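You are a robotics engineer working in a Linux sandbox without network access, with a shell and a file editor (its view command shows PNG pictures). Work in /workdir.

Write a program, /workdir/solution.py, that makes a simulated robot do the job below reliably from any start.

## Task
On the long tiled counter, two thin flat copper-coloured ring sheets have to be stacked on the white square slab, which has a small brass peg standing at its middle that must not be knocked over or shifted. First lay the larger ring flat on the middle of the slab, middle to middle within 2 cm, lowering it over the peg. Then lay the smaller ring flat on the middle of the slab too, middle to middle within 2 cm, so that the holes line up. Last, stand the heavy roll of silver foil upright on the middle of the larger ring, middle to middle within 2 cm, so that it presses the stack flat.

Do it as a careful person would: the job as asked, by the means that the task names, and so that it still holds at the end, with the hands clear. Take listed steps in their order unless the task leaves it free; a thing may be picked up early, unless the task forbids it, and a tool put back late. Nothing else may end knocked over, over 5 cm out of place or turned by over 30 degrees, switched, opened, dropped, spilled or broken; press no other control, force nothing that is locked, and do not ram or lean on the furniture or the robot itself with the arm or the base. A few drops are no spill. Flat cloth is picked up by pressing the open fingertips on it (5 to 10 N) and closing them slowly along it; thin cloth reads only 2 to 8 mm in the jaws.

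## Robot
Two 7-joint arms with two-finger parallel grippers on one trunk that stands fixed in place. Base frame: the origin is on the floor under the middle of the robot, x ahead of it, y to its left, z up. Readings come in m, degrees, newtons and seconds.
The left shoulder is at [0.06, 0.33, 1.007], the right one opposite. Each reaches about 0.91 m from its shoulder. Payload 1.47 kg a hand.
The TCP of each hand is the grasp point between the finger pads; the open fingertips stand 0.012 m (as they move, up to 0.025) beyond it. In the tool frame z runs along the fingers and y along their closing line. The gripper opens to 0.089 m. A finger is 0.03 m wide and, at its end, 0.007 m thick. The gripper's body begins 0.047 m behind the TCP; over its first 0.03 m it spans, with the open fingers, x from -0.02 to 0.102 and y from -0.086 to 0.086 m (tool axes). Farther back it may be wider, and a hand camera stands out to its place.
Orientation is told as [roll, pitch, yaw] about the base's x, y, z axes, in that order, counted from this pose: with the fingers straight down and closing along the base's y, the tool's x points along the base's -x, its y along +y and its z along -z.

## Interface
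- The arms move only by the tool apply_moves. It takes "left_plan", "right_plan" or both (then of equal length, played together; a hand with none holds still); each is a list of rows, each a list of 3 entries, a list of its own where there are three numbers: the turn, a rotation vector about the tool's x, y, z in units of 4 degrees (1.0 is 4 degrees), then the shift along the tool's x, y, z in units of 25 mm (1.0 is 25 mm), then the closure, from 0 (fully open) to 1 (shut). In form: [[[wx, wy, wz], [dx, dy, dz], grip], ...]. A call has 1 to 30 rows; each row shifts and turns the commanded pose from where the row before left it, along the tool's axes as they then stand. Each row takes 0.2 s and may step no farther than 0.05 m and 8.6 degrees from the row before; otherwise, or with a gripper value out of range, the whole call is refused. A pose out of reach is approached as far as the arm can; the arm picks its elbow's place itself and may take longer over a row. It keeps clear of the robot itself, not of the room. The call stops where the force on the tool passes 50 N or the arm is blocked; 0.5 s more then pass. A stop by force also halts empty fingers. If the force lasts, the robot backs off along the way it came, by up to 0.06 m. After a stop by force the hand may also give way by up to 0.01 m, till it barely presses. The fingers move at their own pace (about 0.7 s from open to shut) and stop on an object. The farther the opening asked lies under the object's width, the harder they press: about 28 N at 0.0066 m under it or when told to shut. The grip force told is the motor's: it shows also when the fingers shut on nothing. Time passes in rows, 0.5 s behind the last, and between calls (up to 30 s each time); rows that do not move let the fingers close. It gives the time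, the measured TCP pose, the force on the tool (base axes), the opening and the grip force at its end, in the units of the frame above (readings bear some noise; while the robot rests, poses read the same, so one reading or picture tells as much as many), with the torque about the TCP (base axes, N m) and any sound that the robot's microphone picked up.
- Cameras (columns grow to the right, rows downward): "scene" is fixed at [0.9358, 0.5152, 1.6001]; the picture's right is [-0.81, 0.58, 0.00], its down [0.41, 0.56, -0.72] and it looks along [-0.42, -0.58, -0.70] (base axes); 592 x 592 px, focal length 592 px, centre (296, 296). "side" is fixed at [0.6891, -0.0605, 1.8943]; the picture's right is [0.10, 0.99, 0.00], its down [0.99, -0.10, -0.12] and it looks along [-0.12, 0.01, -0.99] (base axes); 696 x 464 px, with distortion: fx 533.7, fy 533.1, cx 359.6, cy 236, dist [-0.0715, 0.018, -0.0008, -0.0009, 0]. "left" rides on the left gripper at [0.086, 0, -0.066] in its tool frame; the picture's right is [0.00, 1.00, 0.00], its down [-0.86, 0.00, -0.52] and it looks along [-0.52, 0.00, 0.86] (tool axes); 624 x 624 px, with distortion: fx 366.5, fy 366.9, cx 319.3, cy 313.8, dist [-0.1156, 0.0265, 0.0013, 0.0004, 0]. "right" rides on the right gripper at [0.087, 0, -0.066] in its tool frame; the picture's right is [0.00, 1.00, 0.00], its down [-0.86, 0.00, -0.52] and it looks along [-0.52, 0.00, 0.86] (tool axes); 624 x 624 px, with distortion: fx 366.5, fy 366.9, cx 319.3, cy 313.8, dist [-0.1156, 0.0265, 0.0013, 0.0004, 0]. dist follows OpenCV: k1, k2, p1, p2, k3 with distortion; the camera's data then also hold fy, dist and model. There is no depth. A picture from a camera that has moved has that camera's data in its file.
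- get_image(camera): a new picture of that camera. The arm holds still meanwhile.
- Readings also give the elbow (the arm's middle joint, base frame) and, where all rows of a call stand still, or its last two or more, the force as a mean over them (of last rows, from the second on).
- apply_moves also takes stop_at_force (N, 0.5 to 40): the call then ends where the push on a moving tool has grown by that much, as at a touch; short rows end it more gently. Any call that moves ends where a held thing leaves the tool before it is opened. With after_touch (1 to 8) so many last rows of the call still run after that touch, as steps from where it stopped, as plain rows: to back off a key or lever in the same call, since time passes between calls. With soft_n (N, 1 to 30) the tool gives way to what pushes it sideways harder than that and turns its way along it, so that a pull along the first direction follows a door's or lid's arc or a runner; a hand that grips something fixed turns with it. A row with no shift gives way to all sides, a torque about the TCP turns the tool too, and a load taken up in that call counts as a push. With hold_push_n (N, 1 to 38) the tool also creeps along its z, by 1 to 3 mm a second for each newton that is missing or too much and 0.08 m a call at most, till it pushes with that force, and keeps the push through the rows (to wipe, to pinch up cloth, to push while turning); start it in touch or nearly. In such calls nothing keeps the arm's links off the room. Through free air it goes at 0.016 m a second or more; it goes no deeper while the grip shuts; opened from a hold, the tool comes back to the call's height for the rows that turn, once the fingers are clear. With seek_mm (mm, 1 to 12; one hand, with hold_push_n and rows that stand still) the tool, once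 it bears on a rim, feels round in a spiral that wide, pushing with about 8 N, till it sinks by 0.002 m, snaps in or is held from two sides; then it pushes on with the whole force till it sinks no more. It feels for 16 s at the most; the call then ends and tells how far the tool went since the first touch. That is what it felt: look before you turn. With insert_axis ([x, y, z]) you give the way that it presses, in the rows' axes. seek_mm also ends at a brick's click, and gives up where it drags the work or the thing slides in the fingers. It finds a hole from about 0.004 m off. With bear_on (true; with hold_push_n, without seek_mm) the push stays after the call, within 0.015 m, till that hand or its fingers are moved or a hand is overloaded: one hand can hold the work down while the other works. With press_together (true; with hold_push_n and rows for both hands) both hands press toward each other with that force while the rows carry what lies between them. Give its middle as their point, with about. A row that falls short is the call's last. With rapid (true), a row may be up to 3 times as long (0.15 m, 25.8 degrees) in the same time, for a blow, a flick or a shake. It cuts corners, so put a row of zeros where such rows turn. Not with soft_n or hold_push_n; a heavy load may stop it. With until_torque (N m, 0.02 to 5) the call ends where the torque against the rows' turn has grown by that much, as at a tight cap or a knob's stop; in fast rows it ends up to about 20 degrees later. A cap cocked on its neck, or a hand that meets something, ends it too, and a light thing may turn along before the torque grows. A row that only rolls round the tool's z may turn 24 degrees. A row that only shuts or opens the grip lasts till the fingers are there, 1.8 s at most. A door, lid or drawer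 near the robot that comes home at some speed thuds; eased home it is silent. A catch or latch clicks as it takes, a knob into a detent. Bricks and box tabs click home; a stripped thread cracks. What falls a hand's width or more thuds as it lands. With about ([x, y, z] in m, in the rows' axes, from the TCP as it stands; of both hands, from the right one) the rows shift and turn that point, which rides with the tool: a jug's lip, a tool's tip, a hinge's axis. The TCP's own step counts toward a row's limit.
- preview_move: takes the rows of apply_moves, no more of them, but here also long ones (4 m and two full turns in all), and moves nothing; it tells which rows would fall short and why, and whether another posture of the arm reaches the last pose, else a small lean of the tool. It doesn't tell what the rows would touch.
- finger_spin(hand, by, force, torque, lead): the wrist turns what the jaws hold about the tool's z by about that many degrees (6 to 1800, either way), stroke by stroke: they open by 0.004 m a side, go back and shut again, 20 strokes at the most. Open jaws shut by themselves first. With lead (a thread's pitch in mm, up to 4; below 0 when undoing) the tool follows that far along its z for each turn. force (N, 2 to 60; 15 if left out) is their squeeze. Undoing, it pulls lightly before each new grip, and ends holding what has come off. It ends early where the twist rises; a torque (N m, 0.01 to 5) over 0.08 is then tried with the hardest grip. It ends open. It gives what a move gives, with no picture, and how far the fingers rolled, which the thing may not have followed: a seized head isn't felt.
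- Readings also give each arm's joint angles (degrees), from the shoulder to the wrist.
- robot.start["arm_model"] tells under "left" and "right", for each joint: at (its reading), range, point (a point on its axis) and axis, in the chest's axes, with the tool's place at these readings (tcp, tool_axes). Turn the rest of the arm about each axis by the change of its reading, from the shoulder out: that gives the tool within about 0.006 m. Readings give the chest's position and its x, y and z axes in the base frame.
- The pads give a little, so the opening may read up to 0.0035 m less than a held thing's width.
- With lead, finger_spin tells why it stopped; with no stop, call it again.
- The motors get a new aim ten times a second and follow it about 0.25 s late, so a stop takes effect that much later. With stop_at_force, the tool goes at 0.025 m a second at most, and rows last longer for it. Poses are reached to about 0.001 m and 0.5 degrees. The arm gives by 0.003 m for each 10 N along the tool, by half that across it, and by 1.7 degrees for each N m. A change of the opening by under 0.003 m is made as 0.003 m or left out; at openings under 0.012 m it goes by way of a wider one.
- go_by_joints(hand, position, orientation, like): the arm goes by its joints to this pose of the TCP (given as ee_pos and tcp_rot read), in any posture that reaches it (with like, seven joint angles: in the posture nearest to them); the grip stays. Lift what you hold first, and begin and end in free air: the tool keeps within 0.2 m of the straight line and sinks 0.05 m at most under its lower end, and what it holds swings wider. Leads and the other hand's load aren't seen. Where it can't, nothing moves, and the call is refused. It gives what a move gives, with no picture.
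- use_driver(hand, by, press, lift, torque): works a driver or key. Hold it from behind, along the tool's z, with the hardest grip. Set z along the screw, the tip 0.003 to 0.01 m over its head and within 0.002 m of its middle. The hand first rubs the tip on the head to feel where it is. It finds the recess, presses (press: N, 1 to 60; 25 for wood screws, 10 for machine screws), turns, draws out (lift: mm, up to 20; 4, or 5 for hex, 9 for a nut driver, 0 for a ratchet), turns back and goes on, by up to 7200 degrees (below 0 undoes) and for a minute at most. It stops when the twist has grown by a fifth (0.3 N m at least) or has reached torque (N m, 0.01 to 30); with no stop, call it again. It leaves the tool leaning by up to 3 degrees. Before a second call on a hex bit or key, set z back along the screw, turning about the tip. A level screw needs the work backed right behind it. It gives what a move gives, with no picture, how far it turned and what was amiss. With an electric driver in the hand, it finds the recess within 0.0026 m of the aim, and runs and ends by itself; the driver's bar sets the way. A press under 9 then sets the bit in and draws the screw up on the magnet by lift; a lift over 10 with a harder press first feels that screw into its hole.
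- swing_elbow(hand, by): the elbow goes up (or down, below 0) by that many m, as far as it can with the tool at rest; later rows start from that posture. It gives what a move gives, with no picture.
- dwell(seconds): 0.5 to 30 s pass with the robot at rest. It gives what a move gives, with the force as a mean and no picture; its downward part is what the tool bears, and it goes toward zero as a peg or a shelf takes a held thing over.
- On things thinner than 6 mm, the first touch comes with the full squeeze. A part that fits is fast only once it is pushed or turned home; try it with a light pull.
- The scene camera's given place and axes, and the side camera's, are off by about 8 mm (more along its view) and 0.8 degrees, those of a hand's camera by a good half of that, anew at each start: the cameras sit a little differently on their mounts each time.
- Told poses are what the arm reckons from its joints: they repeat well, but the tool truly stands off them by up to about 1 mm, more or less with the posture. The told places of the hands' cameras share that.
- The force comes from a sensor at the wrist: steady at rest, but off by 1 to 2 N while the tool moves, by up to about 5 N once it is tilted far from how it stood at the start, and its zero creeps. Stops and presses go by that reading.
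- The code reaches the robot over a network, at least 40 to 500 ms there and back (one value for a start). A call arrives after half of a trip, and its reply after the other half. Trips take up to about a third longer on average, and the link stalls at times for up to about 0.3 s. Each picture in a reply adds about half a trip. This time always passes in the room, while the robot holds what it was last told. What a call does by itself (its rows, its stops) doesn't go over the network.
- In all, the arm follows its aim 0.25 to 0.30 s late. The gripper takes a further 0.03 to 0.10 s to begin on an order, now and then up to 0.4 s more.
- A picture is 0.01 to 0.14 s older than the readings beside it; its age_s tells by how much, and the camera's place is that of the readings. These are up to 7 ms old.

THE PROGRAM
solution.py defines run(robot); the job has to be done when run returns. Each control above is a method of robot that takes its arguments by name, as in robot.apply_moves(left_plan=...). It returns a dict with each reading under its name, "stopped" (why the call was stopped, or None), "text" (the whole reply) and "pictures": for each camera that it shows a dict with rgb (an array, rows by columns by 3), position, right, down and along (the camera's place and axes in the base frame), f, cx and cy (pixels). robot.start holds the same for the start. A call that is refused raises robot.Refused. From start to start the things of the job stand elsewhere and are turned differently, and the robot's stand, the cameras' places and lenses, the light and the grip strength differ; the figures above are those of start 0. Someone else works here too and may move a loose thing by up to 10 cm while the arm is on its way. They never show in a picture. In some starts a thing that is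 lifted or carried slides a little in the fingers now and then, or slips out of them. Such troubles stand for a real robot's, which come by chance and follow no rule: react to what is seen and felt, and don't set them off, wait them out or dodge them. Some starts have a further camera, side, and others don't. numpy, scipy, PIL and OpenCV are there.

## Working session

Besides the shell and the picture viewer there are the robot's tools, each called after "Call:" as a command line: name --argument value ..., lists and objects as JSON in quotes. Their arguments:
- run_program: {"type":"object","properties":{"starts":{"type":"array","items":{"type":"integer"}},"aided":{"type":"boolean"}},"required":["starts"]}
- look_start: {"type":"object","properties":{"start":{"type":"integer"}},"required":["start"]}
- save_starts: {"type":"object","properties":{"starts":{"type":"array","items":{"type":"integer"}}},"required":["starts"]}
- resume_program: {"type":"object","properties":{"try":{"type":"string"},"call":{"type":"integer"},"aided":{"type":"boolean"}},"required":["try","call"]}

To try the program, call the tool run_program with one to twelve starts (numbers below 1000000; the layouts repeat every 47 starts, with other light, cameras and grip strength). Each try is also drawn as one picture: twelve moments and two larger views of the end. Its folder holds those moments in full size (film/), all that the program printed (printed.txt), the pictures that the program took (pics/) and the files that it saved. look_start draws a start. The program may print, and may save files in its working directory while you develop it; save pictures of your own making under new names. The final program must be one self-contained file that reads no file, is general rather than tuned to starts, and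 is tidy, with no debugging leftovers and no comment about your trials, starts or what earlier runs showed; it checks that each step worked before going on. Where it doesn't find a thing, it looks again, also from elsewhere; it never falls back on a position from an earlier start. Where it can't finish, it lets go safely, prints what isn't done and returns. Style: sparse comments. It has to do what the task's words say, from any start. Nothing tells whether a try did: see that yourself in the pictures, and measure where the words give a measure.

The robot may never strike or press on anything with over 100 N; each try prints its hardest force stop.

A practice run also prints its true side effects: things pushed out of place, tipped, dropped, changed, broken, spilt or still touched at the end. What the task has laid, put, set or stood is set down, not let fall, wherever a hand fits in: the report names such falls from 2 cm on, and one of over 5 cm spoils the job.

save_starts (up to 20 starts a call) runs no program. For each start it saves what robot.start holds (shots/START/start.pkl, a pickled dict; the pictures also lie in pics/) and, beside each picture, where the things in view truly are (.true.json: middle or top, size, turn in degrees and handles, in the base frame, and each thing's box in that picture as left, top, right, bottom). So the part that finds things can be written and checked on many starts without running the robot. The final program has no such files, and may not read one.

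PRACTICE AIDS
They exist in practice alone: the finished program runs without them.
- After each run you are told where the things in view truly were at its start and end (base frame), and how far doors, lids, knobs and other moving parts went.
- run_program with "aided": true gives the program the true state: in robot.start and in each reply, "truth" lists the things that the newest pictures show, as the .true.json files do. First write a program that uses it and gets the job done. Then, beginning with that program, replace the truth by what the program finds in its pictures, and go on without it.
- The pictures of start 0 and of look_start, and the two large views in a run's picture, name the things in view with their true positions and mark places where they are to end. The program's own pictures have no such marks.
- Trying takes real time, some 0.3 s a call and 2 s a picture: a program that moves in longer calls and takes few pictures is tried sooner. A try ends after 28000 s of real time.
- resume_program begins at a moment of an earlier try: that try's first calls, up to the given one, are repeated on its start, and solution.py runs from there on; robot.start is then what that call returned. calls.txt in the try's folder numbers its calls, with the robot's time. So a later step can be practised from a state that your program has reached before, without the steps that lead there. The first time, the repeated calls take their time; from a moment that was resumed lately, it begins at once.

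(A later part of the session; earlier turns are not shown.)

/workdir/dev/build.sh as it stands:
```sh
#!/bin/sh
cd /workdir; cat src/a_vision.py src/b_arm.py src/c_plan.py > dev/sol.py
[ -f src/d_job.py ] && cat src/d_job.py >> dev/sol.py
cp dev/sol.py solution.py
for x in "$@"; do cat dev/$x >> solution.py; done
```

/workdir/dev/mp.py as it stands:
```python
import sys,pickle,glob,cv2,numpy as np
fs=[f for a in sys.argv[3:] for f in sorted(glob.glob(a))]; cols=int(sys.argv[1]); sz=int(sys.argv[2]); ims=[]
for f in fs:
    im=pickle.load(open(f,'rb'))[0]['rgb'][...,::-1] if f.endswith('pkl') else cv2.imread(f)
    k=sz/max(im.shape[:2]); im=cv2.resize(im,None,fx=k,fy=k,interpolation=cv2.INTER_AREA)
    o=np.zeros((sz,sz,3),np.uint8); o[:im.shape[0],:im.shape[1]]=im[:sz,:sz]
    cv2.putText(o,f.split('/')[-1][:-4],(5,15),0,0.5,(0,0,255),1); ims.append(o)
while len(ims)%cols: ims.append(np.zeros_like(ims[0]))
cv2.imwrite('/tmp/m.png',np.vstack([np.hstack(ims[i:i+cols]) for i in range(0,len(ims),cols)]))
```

```bash
cd /workdir; cat src/d_job.py
```

```text
# ---------------------------------------------------------------- the job

SURE = {LARGE: 0.75, SMALL: 0.75, ROLL: 0.6, PEG: 0.5}
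LIKELY = {LARGE: 0.45, SMALL: 0.5, ROLL: 0.35, PEG: 0.3}
WHOLE_COUNTER = (np.array([0.7, 0, 0]), (0.4, 0.8))


class Job:
    def __init__(self, robot):
        self.robot = robot
        self.arms = {name: Arm(robot, name) for name in SHOULDERS}
        self.fixed = {name: np.zeros(3) for name in robot.start['pictures'] if name not in SHOULDERS}
        self.bench = Bench()
        self.slab_known = False
        self.parked = set()
        self.spins = cycle((180, 110, 250))

    # ------------------------------------------------------------ finding

    def fixed_view(self, name):
        view = View(self.robot.get_image(camera=name)['pictures'][name])
        view.position += self.fixed[name]
        return view

    def find_counter(self, views):
        """The rings' known sizes tell how far away the counter is."""
        middle, half = WHOLE_COUNTER
        heights = []
        for view in views:
            for part in (LARGE, SMALL):
                finds = [spot(view, part, at_height(middle, z), half, 0.004) for z in np.arange(0.7, 1.06, 0.05)]
                top, score = max(finds, key=lambda find: find[1])
                place = score > SURE[part] and fit_part(view, part, Place(top, UP))
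                if place:
                    heights.append(place.top[2] - part.height)
        if heights:
            self.bench.counter = float(np.median(heights))

    def sight(self, view, part, least, area=WHOLE_COUNTER):
        bench = self.bench
        level = bench.slab + PEG.height / 2 if part is PEG else bench.counter + part.height
        top, score = spot(view, part, at_height(area[0], level), area[1])
        return at_height(top, level + PEG.height / 2 * (part is PEG)) if score > least[part] else None

    def note(self, views, parts, least):
        """Take each part's place from the first view that shows it; tell which ones were not seen."""
        missing = []
        for part in parts:
            top = next((top for view in views if (top := self.sight(view, part, least)) is not None), None)
            if top is None:
                missing.append(part)
            else:
                self.bench.places[part] = Place(top, UP)
        return missing

    def sweep(self):
        """Views from the hands, high over the counter."""
        for hand, y in (('left', 0.45), ('left', 0.1), ('right', -0.1), ('right', -0.45)):
            at = np.array([0.56, y, 1.2])
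            toward = azimuth(hand, at)
            yield self.visit(hand, Pose(at, toward - 180, leaning(toward, 35))).look()

    def search(self, parts):
        """Look for things again: with the hands out of the fixed cameras' way, then from the hands."""
        self.park(*SHOULDERS)
        views = [self.fixed_view(name) for name in self.fixed]
        missing = self.note(views, parts, SURE)
        for view in self.sweep() if missing else []:
            views.insert(0, view)
            missing = self.note([view], missing, SURE)
            if not missing:
                break
        missing = self.note(views, missing, LIKELY)
        if missing:
            raise Stuck('cannot find the ' + ', '.join(part.name for part in missing))

    def survey(self):
        bench, pictures = self.bench, self.robot.start['pictures']
        near = [arm.view_of(pictures[name]) for name, arm in self.arms.items() if name in pictures]
        far = {name: View(pictures[name]) for name in self.fixed}
        self.find_counter(near + list(far.values()))
        if bench.counter is None:
            near = list(self.sweep())
            self.find_counter(near)
        if bench.counter is None:
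            raise Trouble('cannot find the rings')
        missing = self.note(near, PARTS + (PEG,), SURE)
        for name, view in far.items():
            seen = [(place.top, self.sight(view, part, SURE)) for part, place in bench.places.items()]
            errors = [true - top for true, top in seen if top is not None and norm(true - top) < 0.07]
            if errors:
                self.fixed[name] = np.median(errors, axis=0)
                view.position += self.fixed[name]
        missing = self.note(list(far.values()), missing, SURE)
        if missing:
            self.search(missing)
        for view in near + list(far.values()):
            bench.note_bare(view)
        self.examine_slab(near + list(far.values()))

    def find_peg(self, view, half):
        top = fit_peg(view, self.bench.peg)
        if top is None:
            guess = self.sight(view, PEG, LIKELY, (self.bench.peg, (half, half)))
            return None if guess is None else fit_peg(view, guess)
        return top

    def measure_peg(self, view):
        top = self.find_peg(view, 0.14)
        if top is not None:
            self.bench.places[PEG] = Place(top, UP)
        return top is not None

    def examine_slab(self, views):
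        bench = self.bench
        for spin in (180, 110, 250):
            hand = min(SHOULDERS, key=lambda hand: norm(flat(bench.peg - SHOULDERS[hand])))
            view = self.look_at(hand, bench.peg, azimuth(hand, bench.peg) - spin)
            if self.measure_peg(view):
                bench.turn, self.slab_known = slab_turn(views + [view], at_height(bench.peg, bench.slab)), True
                return
            self.search([PEG])
        raise Stuck('cannot make out the peg')

    def measure(self, view, part, half=0.14):
        """The place of a part that lies near where it was last seen."""
        bench, known = self.bench, self.bench.places[part]
        if part is SMALL:
            view.mask(LARGE, bench.places[LARGE].top)
        top, score = spot(view, part, known.top, (half, half), normal=known.normal)
        place = fit_part(view, part, Place(top, known.normal), 5) if score > LIKELY[part] / 2 else None
        if place and part is ROLL:
            rest = bench.nearest_rest(part, place)
            if norm(rest.top - place.top) < 0.012 or not self.may_lean(part, place):
                return fit_part(view, part, Place(slide_to(view, place.top, rest.top[2]), rest.normal), 2)
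        on_peg = place and tilt_of(place.normal) > 9 and norm(flat(place.top - bench.peg)) < 0.045
        if part is SMALL and (place is None or on_peg):
            return fit_perched(view, part, bench.peg) or place
        if place is None or (tilt_of(place.normal) > 2.5 and self.may_lean(part, place)):
            return place
        return fit_part(view, part, Place(place.top, UP))

    def may_lean(self, part, place):
        over_edge = 0 < self.bench.off_slab(place.top) < part.outer + 0.015
        return over_edge or norm(flat(place.top - self.bench.peg)) < part.outer + LARGE.outer + 0.015

    def watch_others(self, view, busy):
        """Someone may have moved a thing that the hand has to get past."""
        for part in PARTS:
            if part is not busy and part not in self.bench.stack:
                known = self.bench.places[part].top
                top = self.sight(view, part, SURE, (known, (0.15, 0.15)))
                if top is not None and norm(flat(top - known)) > 0.04 * norm(view.position - top):
                    self.bench.places[part] = Place(top, UP)

    def glance(self, busy):
        near_roll = norm(flat(self.bench.places[ROLL].top - self.bench.places[busy].top)) < 0.35
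        if busy is not ROLL and near_roll:
            for name in list(self.fixed)[:1]:
                self.watch_others(self.fixed_view(name), busy)

    def examine(self, hand, part, yaw):
        bench = self.bench
        view = self.look_at(hand, bench.places[part].top, yaw)
        if self.lies_stacked(view, part):
            return
        place = self.measure(view, part)
        if place is None:
            self.search([part])
            raise Trouble('it was not where it had been')
        if part is not ROLL and bench.off_slab(place.top) > part.outer and abs(place.top[2] - part.height - bench.counter) < 0.03:
            bench.set_counter(place.top[2] - part.height)
        bench.places[part] = place
        self.watch_others(view, part)

    def lies_stacked(self, view, part):
        """If the part lies flat and centred round the peg, count it as stacked."""
        bench = self.bench
        peg = bench.peg if part is ROLL else self.find_peg(view, 0.02)
        if peg is None:
            return False
        top = at_height(peg, bench.stack_top + part.height)
        if part is SMALL:
            cover, beyond = (view.sample(view.brass, top + circle(36) * radius) > 0.1 for radius in (0.016, 0.068))
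            good = cover.mean() > 0.9 and beyond.mean() < 0.1
        else:
            guess, score = spot(view, part, top, (0.045, 0.045))
            place = score > LIKELY[part] and fit_part(view, part, Place(guess, UP))
            good = place and abs(place.top[2] - top[2]) < (0.008 if part is ROLL else 0.005)
            top = slide_to(view, place.top, top[2]) if good else top
            good = good and norm(flat(top - peg)) < (0.014 if part is ROLL else 0.012)
            good = good and (part is LARGE or norm(flat(top - bench.places[LARGE].top)) < 0.017)
        if good:
            bench.places[part] = Place(top, UP)
            bench.stack.append(part)
        return bool(good)

    # ------------------------------------------------------------ getting about

    def rise(self, arm, first=0.0):
        """Back out along the fingers, then go up clear of everything."""
        if first:
            arm.move(arm.pose.back(first), step=0.006)
        if self.bench.counter is not None and arm.pose.at[2] < self.bench.counter + 0.115:
            below = at_height(arm.pose.points(np.array([0.02, 0, 0.02])), self.bench.counter)
            arm.move(self.bench.lookout(arm.name, below, arm.pose.yaw) or arm.pose.shifted(UP * 0.1), step=0.02)

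    def park(self, *hands):
        for hand in hands:
            if hand not in self.parked:
                arm, at = self.arms[hand], np.array([0.36, 1.5 * SHOULDERS[hand][1], 1.17])
                self.rise(arm)
                toward = azimuth(hand, at)
                arm.move(Pose(at, np.clip(arm.pose.yaw, toward - 300, toward - 60), UP), opening=OPEN)
                if arm.twist > 30:
                    arm.untwist()
                self.parked.add(hand)

    def visit(self, hand, pose, opening=None):
        if pose is None:
            raise Trouble('it is out of reach')
        arm = self.arms[hand]
        self.park(*(other for other in SHOULDERS if other != hand))
        self.parked.discard(hand)
        self.rise(arm)
        if arm.twist < 90:
            arm.move(pose, opening=opening)
        if arm.twist > 70:
            self.park(hand)
            self.parked.discard(hand)
            arm.move(pose, opening=opening)
        return arm

    def look_at(self, hand, point, yaw):
        return self.visit(hand, self.bench.lookout(hand, point, yaw), OPEN).look()

    # ------------------------------------------------------------ handling

    def close_in(self, step, part, opening, lift):
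        """Stop just short of the step's pose, look once more and correct the aim."""
        bench, before = self.bench, self.bench.places[part]
        arm = self.visit(step.hand, bench.lookout(step.hand, before.top, step.pose.yaw), opening)
        if arm.move(step.pose.shifted(lift), step=0.005, guard=8):
            raise Trouble('something is in the way')
        view = arm.look()
        place = self.measure(view, part, 0.03) or self.measure(view, part)
        if place is None:
            raise Trouble('it is no longer there')
        bench.places[part] = place
        if norm(flat(place.top - before.top)) > 0.008:
            raise Trouble('it has been moved')
        pose = step.pose.shifted(place.top - before.top)
        arm.settle_on(pose.shifted(lift))
        return arm, pose

    def enter_core(self, arm, pose):
        """The finger is nearly as wide as the core: where it meets the rim, try a little to either side."""
        for aside in (0, 0.002, -0.002):
            aim = pose.shifted(pose.axes[:, 0] * aside)
            if aside:
                arm.settle_on(aim.back(STANDOFF[ROLL]))
            if not arm.move(aim, step=0.004, guard=6):
                return aim
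        raise Trouble('the finger missed the core')

    def take(self, step):
        grip, part = step.grip, step.grip.part
        least, most = HELD_WIDTH[part]
        self.bench.tried.append(step.pose)
        arm, pose = self.close_in(step, part, grip.opening, step.pose.up * STANDOFF[part])
        self.glance(part)
        if part is ROLL:
            pose = self.enter_core(arm, pose)
            arm.set_fingers(0.03, rows=6)
        elif arm.move(pose.back(-0.003), step=0.002, guard=3):
            if (arm.pose.at - pose.at) @ pose.up > 0.005:
                raise Trouble('the fingers came down on something')
            arm.move(arm.pose.back(-0.001), pressing=True)
        arm.set_fingers(least - 0.006)
        if not least < arm.width < most:
            arm.set_fingers(grip.opening)
            raise Trouble('the fingers did not get hold of it')
        deeper = 0 if part is ROLL else tip_length(arm.width) - tip_length(grip.opening)
        arm.grip = grip._replace(opening=arm.width, top=grip.top + UP * deeper)
        way = self.bench.way_out(pose, arm.grip)
        arm.origin = way[-1]
        arm.move(*way, step=0.012)
        self.check_hold(arm)
        return arm

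    def check_hold(self, arm):
        least, most = HELD_WIDTH[arm.grip.part]
        if not least < arm.width < most:
            arm.grip, arm.lost = None, arm.grip
            raise Trouble('it slipped out of the fingers')

    def measure_held(self, arm, view):
        grip, tool, part = arm.grip, arm.measured(), arm.grip.part
        self.check_hold(arm)
        guess = Place(tool.points(grip.top), tool.axes @ grip.normal)
        place = fit_part(view, part, guess, 5)
        if place is None:
            sags = np.arange(-0.005, 0.035, 0.005) if part is ROLL else [0]
            finds = [spot(view, part, guess.top - tool.up * sag, (0.01, 0.01), normal=guess.normal) for sag in sags]
            fits = (fit_part(view, part, guess._replace(top=top), 5) for top, _ in sorted(finds, key=lambda find: -find[1]))
            place = next(filter(None, fits), None)
        if place and np.degrees(norm(place.normal - tool.up)) < (9 if part is ROLL else 4):
            place = fit_part(view, part, Place(place.top, tool.up))
        if place:
            arm.grip = grip._replace(top=(place.top - tool.at) @ tool.axes, normal=place.normal @ tool.axes)
        return bool(place)

    def check_seat(self, arm):
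        view = arm.look()
        if not self.measure_held(arm, view):
            raise Trouble('cannot see how it lies in the fingers')
        if arm.grip.part is ROLL and arm.grip.top[2] > 0.004:
            raise Trouble('it has sagged in the fingers')
        return view

    def carry(self, arm, route, watchful=True):
        """Carry gently; the roll can sag in the fingers unfelt, so it is looked at on the way."""
        if not route:
            raise Trouble('there is no clear way')
        way = [pose for a, b in zip([arm.pose] + route, route) for pose in a.toward(b, 0.012, 4)]
        stalls = 0
        while way:
            leg = way[:6] if watchful and arm.grip.part is ROLL and len(way) > 7 else way
            poses = [self.bench.low(pose, arm.grip) for pose in [arm.pose] + leg]
            jolted = arm.move(*poses, step=0.015, guard=5)
            self.check_hold(arm)
            passed = np.argmin([arm.pose.distance(pose) for pose in poses]) if jolted else len(leg)
            way, stalls = way[passed:], stalls + 1 if jolted and passed < 2 else 0
            if stalls > 2:
                raise Trouble('something is in its way')
            if way and watchful:
                self.check_seat(arm)

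    def lower(self, arm, floor):
        """Go down to a touch; tell whether it came where the floor is."""
        def height():
            return arm.pose.points(loaded_points(arm.grip))[:, 2].min() - floor

        heavy = arm.grip.part is ROLL
        for _ in range(3 if heavy else 1):
            touched = arm.shift(-UP * (height() + 0.012), step=0.003 if heavy else 0.002, guard=7 if heavy else 3)
            if heavy and height() > 0.004:
                self.measure_held(arm, arm.look())
            if height() < 0.006:
                return touched
            arm.shift(UP * 0.002)
        return False

    def release(self, arm):
        part, lean, arm.grip = arm.grip.part, tilt_of(arm.pose.up), None
        arm.opening = arm.width - 0.003
        if part is ROLL:
            arm.set_fingers(roll_opening(lean), rows=4 + int(lean / 2))
        else:
            arm.set_fingers(arm.width + 0.006)
        self.rise(arm, STANDOFF[part])

    def bring_to_peg(self, arm):
        """Carry the part to beside the peg and measure both in one picture."""
        bench = self.bench
        for looks in range(5):
            plan = bench.delivery(arm.name, arm.grip, arm.pose)
            if plan is None:
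                break
            delivery, route = plan
            if arm.pose.distance(delivery.beside) < 0.02 * looks:
                return delivery
            self.carry(arm, route)
            arm.move(delivery.beside, step=0.012)
            self.slab_known = self.measure_peg(self.check_seat(arm))
            if not self.slab_known:
                raise Trouble('cannot see the peg')
        raise Trouble('there is no way to the peg')

    def stack(self, step):
        bench, arm, part = self.bench, self.take(step), step.grip.part
        _, _, beside, over = self.bring_to_peg(arm)
        try:
            arm.move(beside, step=0.012)
            arm.settle_on(over)
            if not self.lower(arm, bench.stack_top):
                raise Trouble('it did not go down over the peg')
        except Trouble:
            if arm.grip:
                clear = arm.pose._replace(at=at_height(arm.pose.at, over.at[2] + 0.01))
                arm.move(clear, beside.shifted(UP * 0.01), step=0.008)
            raise
        bench.places[part] = Place(at_height(bench.peg, bench.stack_top + part.height), UP)
        self.release(arm)
        self.examine(arm.name, part, arm.pose.yaw)

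    def carry_to(self, arm, pose, watchful=True):
        bench, grip = self.bench, arm.grip
        self.carry(arm, bench.route(arm.name, grip, bench.low(arm.pose, grip), bench.low(pose, grip)), watchful)

    def put_down(self, arm):
        """Set the part down where it is; an early touch has to be felt twice to count."""
        part, top = arm.grip.part, arm.pose.points(arm.grip.top)
        floor = self.bench.support(top)
        self.bench.places[part] = Place(at_height(top, floor + part.height), UP)
        try:
            if not self.lower(arm, floor):
                self.lower(arm, self.bench.counter)
        finally:
            if arm.grip:
                self.release(arm)

    def drag(self, step, part):
        bench = self.bench
        arm, pose = self.close_in(step, part, step.opening, UP * 0.014)
        before = bench.places[ROLL]
        self.glance(part)
        if bench.places[ROLL] is not before:
            raise Trouble('the roll has been moved')
        if not arm.move(pose.shifted(-UP * 0.007), step=0.002, guard=2.5):
            raise Trouble('the fingertip touched nothing')
        start, way = arm.pose.at, flat(step.end.at - pose.at)
        if step.hooked:
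            arm.shift(UP * 0.0008, pressing=True)
            arm.shift(way, step=0.005, guard=12)
        else:
            arm.rub(way, force=7)
        bench.places[part] = Place(bench.places[part].top + flat(arm.pose.at - start), UP)
        arm.shift(UP * 0.014 - unit(way) * 0.002, step=0.007)

    def recover(self, part):
        """Leave nothing in the fingers and get the hand clear."""
        bench = self.bench
        for arm in self.arms.values():
            with suppress(Trouble):
                if arm.grip:
                    self.carry_to(arm, bench.rest_pose(arm.grip, arm.pose, arm.origin), watchful=False)
            with suppress(Trouble):
                if arm.grip:
                    self.put_down(arm)
            if arm.lost:
                below = arm.pose.points(arm.lost.top)
                bench.places[part], arm.lost = Place(at_height(below, bench.support(below) + part.height), UP), None
            with suppress(Trouble):
                if arm.pose.at[2] < bench.counter + 0.115:
                    self.rise(arm, STANDOFF[part])

    def advance(self, part):
        """Look at the part, then do the next step with it."""
        if not self.slab_known:
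            self.examine_slab([])
        bench, top = self.bench, self.bench.places[part].top
        step = bench.next_step(part)
        hand = step.hand if step else min(SHOULDERS, key=lambda hand: norm(top - SHOULDERS[hand]))
        self.examine(hand, part, step.pose.yaw if step else azimuth(hand, top) - next(self.spins))
        if part in bench.stack:
            return
        step = bench.next_step(part)
        if step is None:
            raise Stuck('no hand can get at it')
        if isinstance(step, Drag):
            self.drag(step, part)
        elif isinstance(step, Relay):
            arm = self.take(step)
            self.carry_to(arm, step.end)
            self.put_down(arm)
        else:
            self.stack(step)

    def work(self):
        self.survey()
        for part in PARTS:
            patience = 24
            while part not in self.bench.stack:
                if patience <= 0:
                    return
                patience -= 1
                try:
                    self.advance(part)
                except Trouble as trouble:
                    print(f'{part.name}: {trouble}')
                    patience -= 7 * isinstance(trouble, Stuck)
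                    self.recover(part)


def run(robot):
    job = Job(robot)
    for action in (job.work, lambda: job.park(*SHOULDERS)):
        try:
            action()
        except Trouble as trouble:
            print(f'Stopped: {trouble}')
    left = [part.name for part in PARTS if part not in job.bench.stack]
    print('Not stacked: ' + ', '.join(left) if left else 'Both rings and the roll are stacked over the peg.')
```

```bash
cd /workdir; sh dev/build.sh; cmp dev/sol.py solution.py; grep -n "truth\|open(\|import " solution.py; python3 -m pyflakes solution.py 2>/dev/null; ls runs | sed 's/.*start//' | sort -n | uniq | tr '\n' ' '; cp solution.py dev/solution_v045.py
```

```text
2:from collections import namedtuple
3:from contextlib import suppress
4:from copy import copy
5:from itertools import cycle, islice
7:import cv2
8:import numpy as np
9:from scipy.ndimage import distance_transform_edt, gaussian_filter1d, map_coordinates
10:from scipy.optimize import least_squares
11:from scipy.spatial.transform import Rotation
0 1 2 3 4 5 6 7 8 9 10 11 12 13 14 15 16 17 18 19 20 21 22 23 24 25 26 27 28 29 30 31 32 33 34 35 36 37 38 39 40 41 42 43 44 45 46 47 49 53 57 58 59 61 63 64 65 66 69 72 75 77 80 85 93 95 97 98 99 101 102 103 107 109 114 115 117 120 121 122 123 124 125 126 127 128 129 130 131 1007 1009 1071 
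```

Call:
run_program --starts '[132,133,134,135,136,137,138,139,140,141,142,143]'

```text
start 132: the program ran to its end; ended at 160 s after 85 calls; force stops 0; side effects: none; picture: runs/045_start132/film.png
truly, at the start (base frame, m): large bath ring middle [0.727, 0.161, 0.891], turned 31.0 degrees; ointment slab middle [0.68, -0.117, 0.896], turned -90.0 degrees; small bath ring middle [0.634, -0.286, 0.891], turned -36.0 degrees; foil roll middle [0.465, -0.275, 0.922], turned 73.0 degrees; brass weight middle [0.68, -0.117, 0.912], turned 180.0 degrees
truly, at the end (base frame, m): large bath ring middle [0.673, -0.115, 0.903], turned 6.0 degrees; ointment slab middle [0.68, -0.117, 0.896], turned -90.0 degrees; small bath ring middle [0.68, -0.118, 0.906], turned -37.0 degrees; foil roll middle [0.68, -0.116, 0.94], turned 55.0 degrees; brass weight middle [0.68, -0.117, 0.912], turned 180.0 degrees
large ring: it has been moved
Both rings and the roll are stacked over the peg.

start 133: the program ran to its end; ended at 215 s after 111 calls; force stops 0; side effects: none; picture: runs/045_start133/film.png
truly, at the start (base frame, m): large bath ring middle [0.791, 0.334, 0.891], turned 63.0 degrees; ointment slab middle [0.73, 0.153, 0.896], turned -90.0 degrees; small bath ring middle [0.749, -0.149, 0.891], turned 3.0 degrees; foil roll middle [0.538, -0.214, 0.922], turned 124.0 degrees; brass weight middle [0.73, 0.153, 0.912], turned 180.0 degrees
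truly, at the end (base frame, m): large bath ring middle [0.723, 0.156, 0.903], turned 32.0 degrees; ointment slab middle [0.73, 0.153, 0.896], turned -90.0 degrees; small bath ring middle [0.73, 0.152, 0.906], turned 79.0 degrees; foil roll middle [0.732, 0.15, 0.94], turned 146.0 degrees; brass weight middle [0.73, 0.153, 0.912], turned 180.0 degrees
Both rings and the roll are stacked over the peg.

start 134: the program ran to its end; ended at 185 s after 94 calls; force stops 0; side effects: none; picture: runs/045_start134/film.png
truly, at the start (base frame, m): large bath ring middle [0.674, 0.222, 0.891], turned 7.0 degrees; ointment slab middle [0.68, -0.013, 0.896], turned -90.0 degrees; small bath ring middle [0.764, -0.194, 0.891], turned -76.0 degrees; foil roll middle [0.485, -0.312, 0.922], turned -32.0 degrees; brass weight middle [0.68, -0.013, 0.912], turned 180.0 degrees
truly, at the end (base frame, m): large bath ring middle [0.672, -0.011, 0.903], turned 3.0 degrees; ointment slab middle [0.68, -0.013, 0.896], turned -90.0 degrees; small bath ring middle [0.676, -0.009, 0.906], turned -45.0 degrees; foil roll middle [0.677, -0.011, 0.94], turned -20.0 degrees; brass weight middle [0.676, -0.011, 0.912], turned -178.0 degrees
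small ring: it slipped out of the fingers
Both rings and the roll are stacked over the peg.

start 135: the program ran to its end; ended at 233 s after 113 calls; force stops 0; side effects: none; picture: runs/045_start135/film.png
truly, at the start (base frame, m): large bath ring middle [0.675, 0.439, 0.891], turned -67.0 degrees; ointment slab middle [0.68, 0.147, 0.896], turned -90.0 degrees; small bath ring middle [0.727, -0.041, 0.891], turned 85.0 degrees; foil roll middle [0.594, -0.235, 0.922], turned 107.0 degrees; brass weight middle [0.68, 0.147, 0.912], turned 180.0 degrees
truly, at the end (base frame, m): large bath ring middle [0.672, 0.149, 0.903], turned -94.0 degrees; ointment slab middle [0.68, 0.147, 0.896], turned -90.0 degrees; small bath ring middle [0.68, 0.146, 0.906], turned -156.0 degrees; foil roll middle [0.681, 0.144, 0.94], turned 131.0 degrees; brass weight middle [0.68, 0.147, 0.912], turned 180.0 degrees
Both rings and the roll are stacked over the peg.

start 136: the program ran to its end; ended at 236 s after 117 calls; force stops 0; side effects: none; picture: runs/045_start136/film.png
truly, at the start (base frame, m): large bath ring middle [0.794, 0.383, 0.891], turned 107.0 degrees; ointment slab middle [0.68, 0.157, 0.896], turned -90.0 degrees; small bath ring middle [0.669, -0.096, 0.891], turned -57.0 degrees; foil roll middle [0.47, -0.124, 0.922], turned 63.0 degrees; brass weight middle [0.68, 0.157, 0.912], turned -180.0 degrees
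truly, at the end (base frame, m): large bath ring middle [0.672, 0.161, 0.903], turned 69.0 degrees; ointment slab middle [0.68, 0.157, 0.896], turned -90.0 degrees; small bath ring middle [0.681, 0.156, 0.906], turned 22.0 degrees; foil roll middle [0.681, 0.158, 0.94], turned 81.0 degrees; brass weight middle [0.68, 0.157, 0.912], turned -180.0 degrees
large ring: it has been moved
Both rings and the roll are stacked over the peg.

start 137: the program ran to its end; ended at 263 s after 138 calls; force stops 0; side effects: none; picture: runs/045_start137/film.png
truly, at the start (base frame, m): large bath ring middle [0.458, 0.212, 0.891], turned -63.0 degrees; ointment slab middle [0.68, 0.132, 0.896], turned -90.0 degrees; small bath ring middle [0.797, -0.107, 0.891], turned -170.0 degrees; foil roll middle [0.581, -0.23, 0.922], turned 144.0 degrees; brass weight middle [0.68, 0.132, 0.912], turned 180.0 degrees
truly, at the end (base frame, m): large bath ring middle [0.677, 0.132, 0.903], turned -21.0 degrees; ointment slab middle [0.68, 0.132, 0.896], turned -90.0 degrees; small bath ring middle [0.681, 0.132, 0.906], turned 34.0 degrees; foil roll middle [0.681, 0.132, 0.94], turned 149.0 degrees; brass weight middle [0.68, 0.132, 0.912], turned 180.0 degrees
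large ring: it slipped out of the fingers
small ring: it slipped out of the fingers
foil roll: it has sagged in the fingers
Both rings and the roll are stacked over the peg.

start 138: the program ran to its end; ended at 181 s after 100 calls; force stops 0; side effects: none; picture: runs/045_start138/film.png
truly, at the start (base frame, m): large bath ring middle [0.461, 0.147, 0.891], turned 75.0 degrees; ointment slab middle [0.68, 0.026, 0.896], turned -90.0 degrees; small bath ring middle [0.58, -0.252, 0.891], turned -71.0 degrees; foil roll middle [0.708, -0.314, 0.922], turned -21.0 degrees; brass weight middle [0.68, 0.026, 0.912], turned 180.0 degrees
truly, at the end (base frame, m): large bath ring middle [0.675, 0.019, 0.903], turned 69.0 degrees; ointment slab middle [0.68, 0.026, 0.896], turned -90.0 degrees; small bath ring middle [0.679, 0.025, 0.906], turned -37.0 degrees; foil roll middle [0.68, 0.025, 0.94], turned -3.0 degrees; brass weight middle [0.68, 0.026, 0.912], turned 180.0 degrees
small ring: the fingers did not get hold of it
Both rings and the roll are stacked over the peg.

start 139: the program ran to its end; ended at 158 s after 82 calls; force stops 0; side effects: none; picture: runs/045_start139/film.png
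truly, at the start (base frame, m): large bath ring middle [0.654, 0.052, 0.891], turned 67.0 degrees; ointment slab middle [0.68, -0.174, 0.896], turned -90.0 degrees; small bath ring middle [0.523, -0.369, 0.891], turned -84.0 degrees; foil roll middle [0.506, -0.547, 0.922], turned -123.0 degrees; brass weight middle [0.68, -0.174, 0.912], turned -180.0 degrees
truly, at the end (base frame, m): large bath ring middle [0.673, -0.175, 0.903], turned 32.0 degrees; ointment slab middle [0.68, -0.174, 0.896], turned -90.0 degrees; small bath ring middle [0.68, -0.174, 0.906], turned -49.0 degrees; foil roll middle [0.681, -0.174, 0.94], turned -114.0 degrees; brass weight middle [0.68, -0.174, 0.912], turned 180.0 degrees
Both rings and the roll are stacked over the peg.

start 140: the program ran to its end; ended at 198 s after 103 calls; force stops 0; side effects: large bath ring was let fall 3 cm into its place; picture: runs/045_start140/film.png
truly, at the start (base frame, m): large bath ring middle [0.92, 0.207, 0.891], turned 128.0 degrees; ointment slab middle [0.73, 0.01, 0.896], turned -90.0 degrees; small bath ring middle [0.885, -0.196, 0.891], turned 116.0 degrees; foil roll middle [0.527, -0.067, 0.922], turned 14.0 degrees; brass weight middle [0.73, 0.01, 0.912], turned 180.0 degrees
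truly, at the end (base frame, m): large bath ring middle [0.731, 0.017, 0.903], turned 133.0 degrees; ointment slab middle [0.73, 0.01, 0.896], turned -90.0 degrees; small bath ring middle [0.73, 0.01, 0.906], turned 150.0 degrees; foil roll middle [0.727, 0.009, 0.94], turned 21.0 degrees; brass weight middle [0.73, 0.01, 0.912], turned 180.0 degrees
large ring: it slipped out of the fingers
Both rings and the roll are stacked over the peg.

start 141: the program ran to its end; ended at 337 s after 142 calls; force stops 0; side effects: none; picture: runs/045_start141/film.png
truly, at the start (base frame, m): large bath ring middle [0.556, 0.162, 0.891], turned -67.0 degrees; ointment slab middle [0.776, 0.05, 0.896], turned -90.0 degrees; small bath ring middle [0.798, -0.204, 0.891], turned -97.0 degrees; foil roll middle [0.604, -0.216, 0.922], turned -43.0 degrees; brass weight middle [0.776, 0.05, 0.912], turned 180.0 degrees
truly, at the end (base frame, m): large bath ring middle [0.768, 0.051, 0.903], turned -59.0 degrees; ointment slab middle [0.776, 0.05, 0.896], turned -90.0 degrees; small bath ring middle [0.776, 0.05, 0.906], turned -135.0 degrees; foil roll middle [0.776, 0.048, 0.94], turned -39.0 degrees; brass weight middle [0.776, 0.05, 0.912], turned 180.0 degrees
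small ring: it has been moved
Both rings and the roll are stacked over the peg.

start 142: the program ran to its end; ended at 392 s after 210 calls; force stops 0; side effects: none; picture: runs/045_start142/film.png
truly, at the start (base frame, m): large bath ring middle [0.603, 0.183, 0.891], turned -42.0 degrees; ointment slab middle [0.68, -0.091, 0.896], turned -90.0 degrees; small bath ring middle [0.766, -0.289, 0.891], turned 11.0 degrees; foil roll middle [0.52, -0.315, 0.922], turned 119.0 degrees; brass weight middle [0.68, -0.091, 0.912], turned 180.0 degrees
truly, at the end (base frame, m): large bath ring middle [0.672, -0.09, 0.903], turned 163.0 degrees; ointment slab middle [0.681, -0.093, 0.896], turned -90.0 degrees; small bath ring middle [0.68, -0.084, 0.906], turned 93.0 degrees; foil roll middle [0.681, -0.086, 0.94], turned 80.0 degrees; brass weight middle [0.681, -0.087, 0.912], turned 173.0 degrees
large ring: it has been moved
large ring: it slipped out of the fingers
large ring: it slipped out of the fingers
large ring: it slipped out of the fingers
large ring: it slipped out of the fingers
foil roll: it has sagged in the fingers
foil roll: it has sagged in the fingers
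foil roll: it was not where it had been
foil roll: it slipped out of the fingers
Both rings and the roll are stacked over the peg.

start 143: the program ran to its end; ended at 195 s after 101 calls; force stops 0; side effects: none; picture: runs/045_start143/film.png
truly, at the start (base frame, m): large bath ring middle [0.685, 0.282, 0.891], turned -76.0 degrees; ointment slab middle [0.68, 0.061, 0.896], turned -90.0 degrees; small bath ring middle [0.773, -0.108, 0.891], turned -115.0 degrees; foil roll middle [0.694, -0.258, 0.922], turned -21.0 degrees; brass weight middle [0.68, 0.061, 0.912], turned 180.0 degrees
truly, at the end (base frame, m): large bath ring middle [0.672, 0.064, 0.903], turned -90.0 degrees; ointment slab middle [0.68, 0.061, 0.896], turned -90.0 degrees; small bath ring middle [0.68, 0.06, 0.906], turned 29.0 degrees; foil roll middle [0.681, 0.058, 0.94], turned -7.0 degrees; brass weight middle [0.68, 0.061, 0.912], turned 180.0 degrees
large ring: it has been moved
Both rings and the roll are stacked over the peg.
```

```bash
cd /workdir; cat dev/lg.sh; ls runs/045_start134 runs/045_start134/pics | head -80; cut -c1-170 runs/045_start134/calls.txt | sed -n 25,75p
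```

```text
#!/bin/sh
# short log
for d in "$@"; do echo "=== $d"; sed -E "s/np.float64//g; s/ T\[[^]]*\]//; s/stopped in row/STOP/; s/\((left|right) hand\): the force on the tool.*//" runs/$d/log.txt | cut -c1-230; done
runs/045_start134:
calls.txt
film
film.png
pics
printed.txt
solution.py

runs/045_start134/pics:
000_left.json
000_left.png
000_right.json
000_right.png
000_scene.json
000_scene.png
000_side.json
000_side.png
006_right.json
006_right.png
011_left.json
011_left.png
015_left.json
015_left.png
026_left.json
026_left.png
036_left.json
036_left.png
040_right.json
040_right.png
044_right.json
044_right.png
047_scene.json
047_scene.png
055_right.json
055_right.png
059_right.json
059_right.png
063_scene.json
063_scene.png
072_right.json
072_right.png
081_right.json
081_right.png
084_right.json
084_right.png
087_right.json
087_right.png
097_right.json
097_right.png
099_right.json
099_right.png
102_right.json
102_right.png
104_right.json
104_right.png
108_right.json
108_right.png
116_right.json
116_right.png
25 59.4 s apply_moves
26 60.9 s apply_moves
27 61.2 s get_image
28 65.2 s apply_moves
29 69.4 s apply_moves
30 69.7 s get_image
31 72.3 s apply_moves
32 76.9 s apply_moves
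33 77.1 s get_image
34 78.2 s apply_moves
35 79.2 s apply_moves
36 79.5 s get_image
37 82.3 s apply_moves
38 83.3 s apply_moves
39 86.1 s apply_moves
40 87.5 s apply_moves
41 89.3 s apply_moves
42 90.8 s apply_moves
43 91.1 s get_image
44 92.3 s apply_moves
45 97.1 s apply_moves
46 97.3 s get_image
47 98.5 s apply_moves
48 99.5 s apply_moves
49 99.7 s get_image
50 102.5 s apply_moves
51 103.4 s apply_moves
52 104.8 s apply_moves
53 106.2 s apply_moves
54 114.4 s apply_moves
55 115.5 s apply_moves
56 115.8 s get_image
57 117.0 s apply_moves
58 118.8 s apply_moves
59 119.7 s apply_moves
60 122.0 s apply_moves
61 123.4 s apply_moves
62 125.0 s apply_moves
63 126.2 s apply_moves
64 126.4 s get_image
65 129.5 s apply_moves
66 129.8 s get_image
67 131.1 s apply_moves
68 134.7 s apply_moves
69 134.9 s get_image
70 136.1 s apply_moves
71 137.1 s apply_moves
72 140.2 s apply_moves
73 142.9 s apply_moves
74 144.0 s apply_moves
75 145.6 s apply_moves
```

View /workdir/runs/045_start134/film.png

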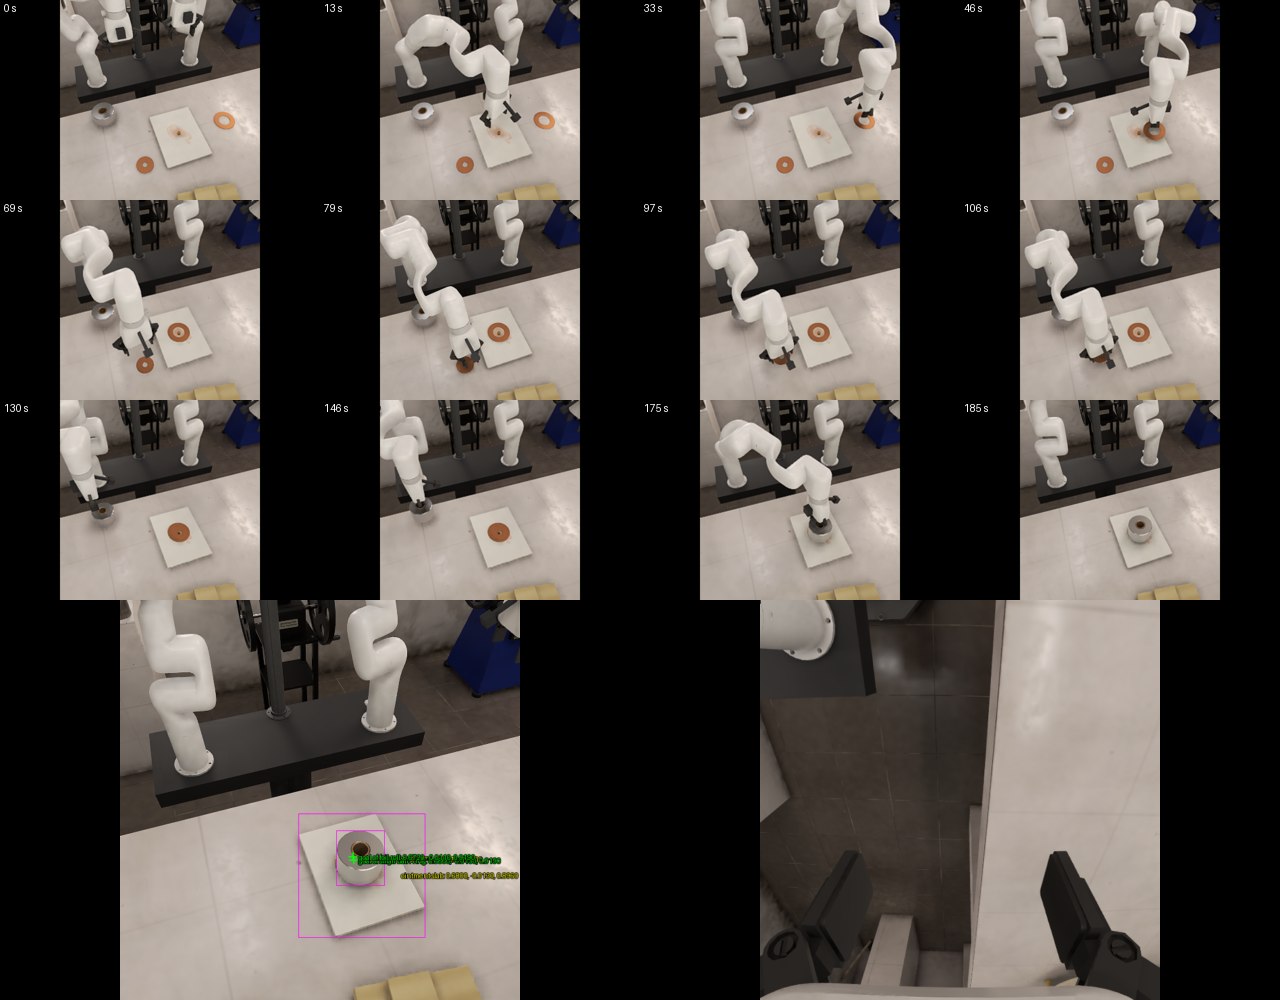

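```bash
cd /workdir; d=runs/045_start134/pics; python3 dev/mp.py 4 400 $d/026_left.png $d/036_left.png $d/044_right.png $d/055_right.png $d/059_right.png $d/072_right.png $d/081_right.png $d/108_right.png; cat dev/dbg.py | head -80; cat dev/build.sh
```

```text
# ---- development wrapper
import builtins, pickle, traceback, time as _time
def log(*a):
    with open('log.txt','a') as f: builtins.print(*a,file=f)
def print(*a):
    builtins.print(*a); log('PRINT',*a)
def mm(v): return np.round(np.asarray(v,float)*1000,1).tolist()
TN={LARGE:'large bath ring',SMALL:'small bath ring',ROLL:'foil roll',PEG:'brass weight'}
class Spy:
    def __init__(s,r): s.r=r; s.start=r.start; s.Refused=r.Refused; s.n=0; s.last={}; s.cmd={}; s.calls=0; s.truth={t['name']:t for t in r.start.get('truth',[])}; s.fresh=set(s.truth)
    def apply_moves(s,**k):
        o=s.r.apply_moves(**k); s.calls+=1; h='left' if 'left_plan' in k else 'right'
        rd=lambda o:[np.array(o[h+'_ee_pos'],float),Rotation.from_euler('xyz',o[h+'_tcp_rot'],degrees=True).as_matrix()@DOWN]
        c=s.cmd.setdefault(h,rd(s.start))
        for w,d,_ in k[h+'_plan']: c[0]=c[0]+c[1]@np.array(d)*0.025; c[1]=c[1]@Rotation.from_rotvec(np.array(w)*4,degrees=True).as_matrix()
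        m=rd(o); res=mm(m[0]-c[0]),np.round(Rotation.from_matrix(m[1]@c[1].T).as_rotvec(degrees=True),1).tolist()
        if o['stopped']: c[0]=m[0]
        open('res.txt','a').write(f"{s.calls} {h[0]} n{len(k[h+'_plan'])} g{k.get('stop_at_force','')} {res} {'STOP' if o['stopped'] else ''}\n")
        log(f"   #{s.calls} t{o['time']:.1f} {h[0]} n{len(k[h+'_plan'])} g{k.get('stop_at_force','')} p{mm(o[h+'_ee_pos'])} r{o[h+'_tcp_rot']} F{o[h+'_ft_force']} T{o[h+'_ft_torque']} w{o[h+'_gripper_width']} {o[h+'_gripper_force']} j{round(o[h+'_joint angles'][0])},{round(o[h+'_joint angles'][1])}",(o['stopped'] or '')[:160]); return o
    def go_by_joints(s,**k):
        o=s.r.go_by_joints(**k); s.calls+=1; log(f"   #{s.calls} UNTWIST",k['hand'],o[k['hand']+'_joint angles'],o['stopped']); return o
    def get_image(s,camera):
        o=s.r.get_image(camera=camera); s.calls+=1
        s.fresh={t['name'] for t in o.get('truth',[])}
        for t in o.get('truth',[]): s.truth[t['name']]=t
        pickle.dump((o['pictures'][camera],{k:v for k,v in o.items() if k!='pictures'}),open(f'p{s.n:03d}_{camera}.pkl','wb'))
        now={n[:5]:(t['centre'],t['tilt']) for n,t in s.truth.items()}
        log(f'   #{s.calls} pic {s.n} {camera}',{n:v for n,v in now.items() if s.last.get(n)!=v} or ''); s.last=now; s.n+=1; return o
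def _err(job,part,top):
    t=job.robot.truth.get(TN[part])
    return '' if t is None else f'err {mm(top-np.array(t["centre"])-UP*part.height/2)}'
def _wrap(cls,name,after):
    f=getattr(cls,name)
    def g(self,*a,**k):
        t=_time.process_time(); r=f(self,*a,**k); after(self,a,r,_time.process_time()-t); return r
    setattr(cls,name,g)
_wrap(Job,'measure',lambda j,a,r,t:log('measure',a[1].name,r and (mm(r.top),round(tilt_of(r.normal),1),_err(j,a[1],r.top))))
_wrap(Job,'measure_peg',lambda j,a,r,t:log('peg',r,mm(j.bench.peg),_err(j,PEG,j.bench.peg)))
_wrap(Job,'measure_held',lambda j,a,r,t:log('held',mm(a[0].grip.top),np.round(a[0].grip.normal,2),_err(j,a[0].grip.part,a[0].measured().points(a[0].grip.top))))
_wrap(Job,'lies_stacked',lambda j,a,r,t:r and log('STACKED',a[1].name,mm(j.bench.places[a[1]].top-j.bench.peg)))
_wrap(Job,'survey',lambda j,a,r,t:log('survey',j.bench.counter,j.bench.turn,{p.name:(mm(q.top),_err(j,p,q.top)) for p,q in j.bench.places.items()},{k:mm(v) for k,v in j.fixed.items()},[a.mount_error and mm(a.mount_error[0]) for a in j.arms.values()],f'{t:.1f}s'))
_wrap(Job,'lower',lambda j,a,r,t:log('lower',r,mm(a[0].pose.points(loaded_points(a[0].grip))[:,2].min()-a[1]),'lean',round(tilt_of(a[0].pose.up))))
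_wrap(Bench,'next_step',lambda b,a,r,t:log('STEP',a[0].name,r and (type(r).__name__,r.hand,mm(r.pose.at),round(r.pose.yaw),round(tilt_of(r.pose.up)),mm(r.end.at) if hasattr(r,'end') else ''),f'{t:.1f}s'))
_run=run
def run(robot):
    try: _run(Spy(robot))
    except Exception: log(traceback.format_exc()); raise
#!/bin/sh
cd /workdir; cat src/a_vision.py src/b_arm.py src/c_plan.py > dev/sol.py
[ -f src/d_job.py ] && cat src/d_job.py >> dev/sol.py
cp dev/sol.py solution.py
for x in "$@"; do cat dev/$x >> solution.py; done
```

View /tmp/m.png

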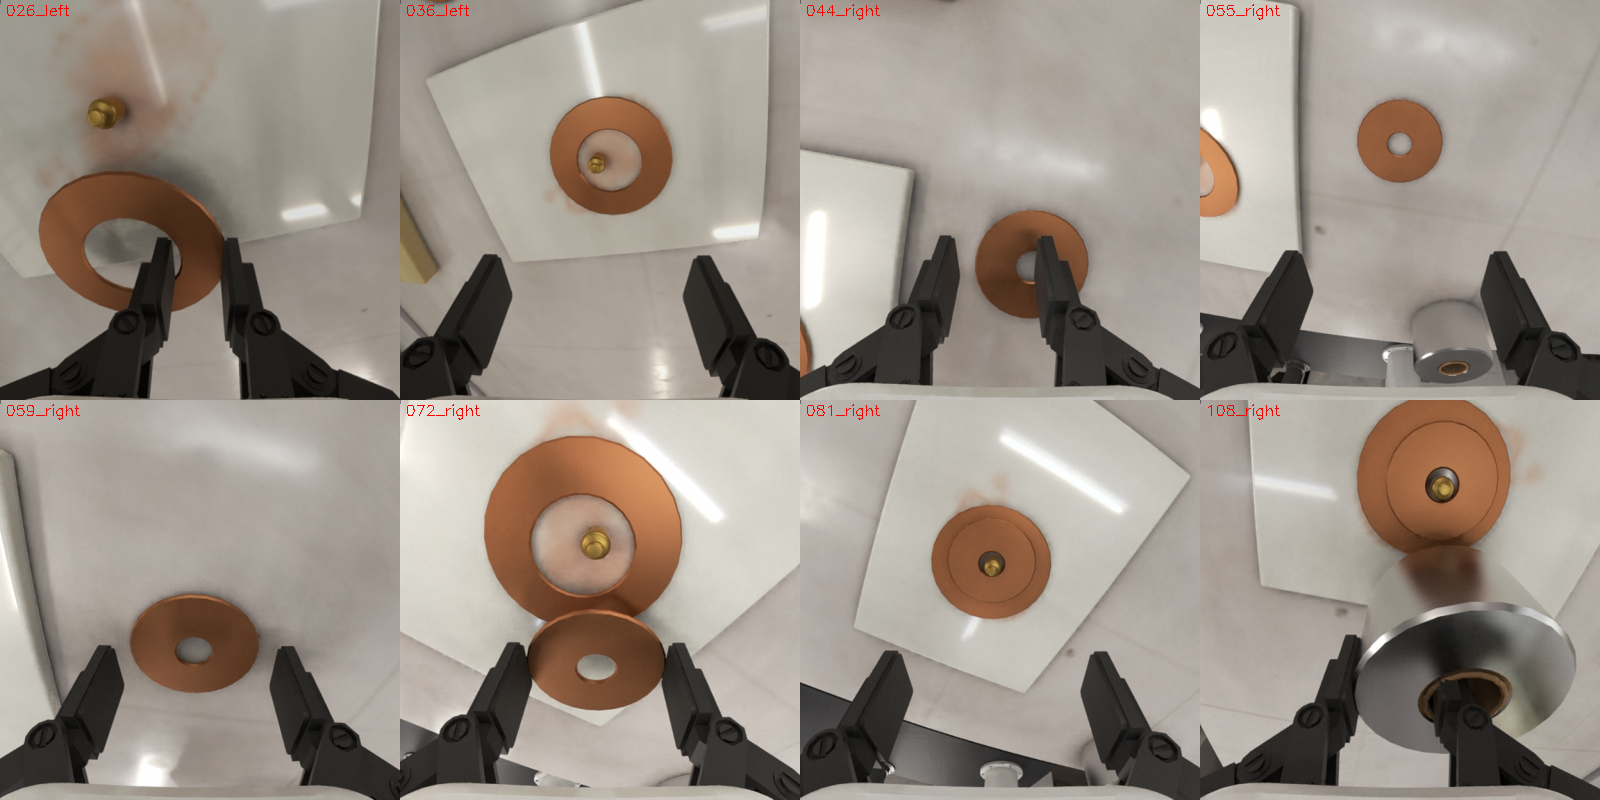

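```bash
cd /workdir; sh dev/build.sh dbg.py
```

```text
(no output)
```

Call:
run_program --starts '[134,142,140]' --aided true

```text
start 134: the program ran to its end; ended at 300 s after 154 calls; force stops 0; side effects: none; picture: runs/046_start134/film.png
truly, at the start (base frame, m): large bath ring middle [0.674, 0.222, 0.891], turned 7.0 degrees; ointment slab middle [0.68, -0.013, 0.896], turned -90.0 degrees; small bath ring middle [0.764, -0.194, 0.891], turned -76.0 degrees; foil roll middle [0.485, -0.312, 0.922], turned -32.0 degrees; brass weight middle [0.68, -0.013, 0.912], turned 180.0 degrees
truly, at the end (base frame, m): large bath ring middle [0.672, -0.012, 0.903], turned 6.0 degrees; ointment slab middle [0.68, -0.013, 0.896], turned -90.0 degrees; small bath ring middle [0.68, -0.013, 0.906], turned 79.0 degrees; foil roll middle [0.678, -0.016, 0.94], turned -9.0 degrees; brass weight middle [0.68, -0.013, 0.912], turned 180.0 degrees
small ring: it slipped out of the fingers
small ring: it slipped out of the fingers
small ring: it slipped out of the fingers
small ring: the fingers did not get hold of it
Both rings and the roll are stacked over the peg.

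start 142: the program ran to its end; ended at 197 s after 103 calls; force stops 0; side effects: none; picture: runs/046_start142/film.png
truly, at the start (base frame, m): large bath ring middle [0.603, 0.183, 0.891], turned -42.0 degrees; ointment slab middle [0.68, -0.091, 0.896], turned -90.0 degrees; small bath ring middle [0.766, -0.289, 0.891], turned 11.0 degrees; foil roll middle [0.52, -0.315, 0.922], turned 119.0 degrees; brass weight middle [0.68, -0.091, 0.912], turned 180.0 degrees
truly, at the end (base frame, m): large bath ring middle [0.673, -0.088, 0.903], turned -47.0 degrees; ointment slab middle [0.68, -0.091, 0.896], turned -90.0 degrees; small bath ring middle [0.68, -0.093, 0.906], turned 74.0 degrees; foil roll middle [0.681, -0.089, 0.94], turned 83.0 degrees; brass weight middle [0.68, -0.091, 0.912], turned 180.0 degrees
small ring: it is no longer there
foil roll: it slipped out of the fingers
Both rings and the roll are stacked over the peg.

start 140: the program ran to its end; ended at 263 s after 141 calls; force stops 0; side effects: none; picture: runs/046_start140/film.png
truly, at the start (base frame, m): large bath ring middle [0.92, 0.207, 0.891], turned 128.0 degrees; ointment slab middle [0.73, 0.01, 0.896], turned -90.0 degrees; small bath ring middle [0.885, -0.196, 0.891], turned 116.0 degrees; foil roll middle [0.527, -0.067, 0.922], turned 14.0 degrees; brass weight middle [0.73, 0.01, 0.912], turned 180.0 degrees
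truly, at the end (base frame, m): large bath ring middle [0.722, 0.012, 0.903], turned 85.0 degrees; ointment slab middle [0.73, 0.01, 0.896], turned -90.0 degrees; small bath ring middle [0.728, 0.009, 0.906], turned 152.0 degrees; foil roll middle [0.726, 0.01, 0.94], turned 16.0 degrees; brass weight middle [0.73, 0.01, 0.912], turned 180.0 degrees
large ring: it slipped out of the fingers
foil roll: it has sagged in the fingers
Both rings and the roll are stacked over the peg.
```

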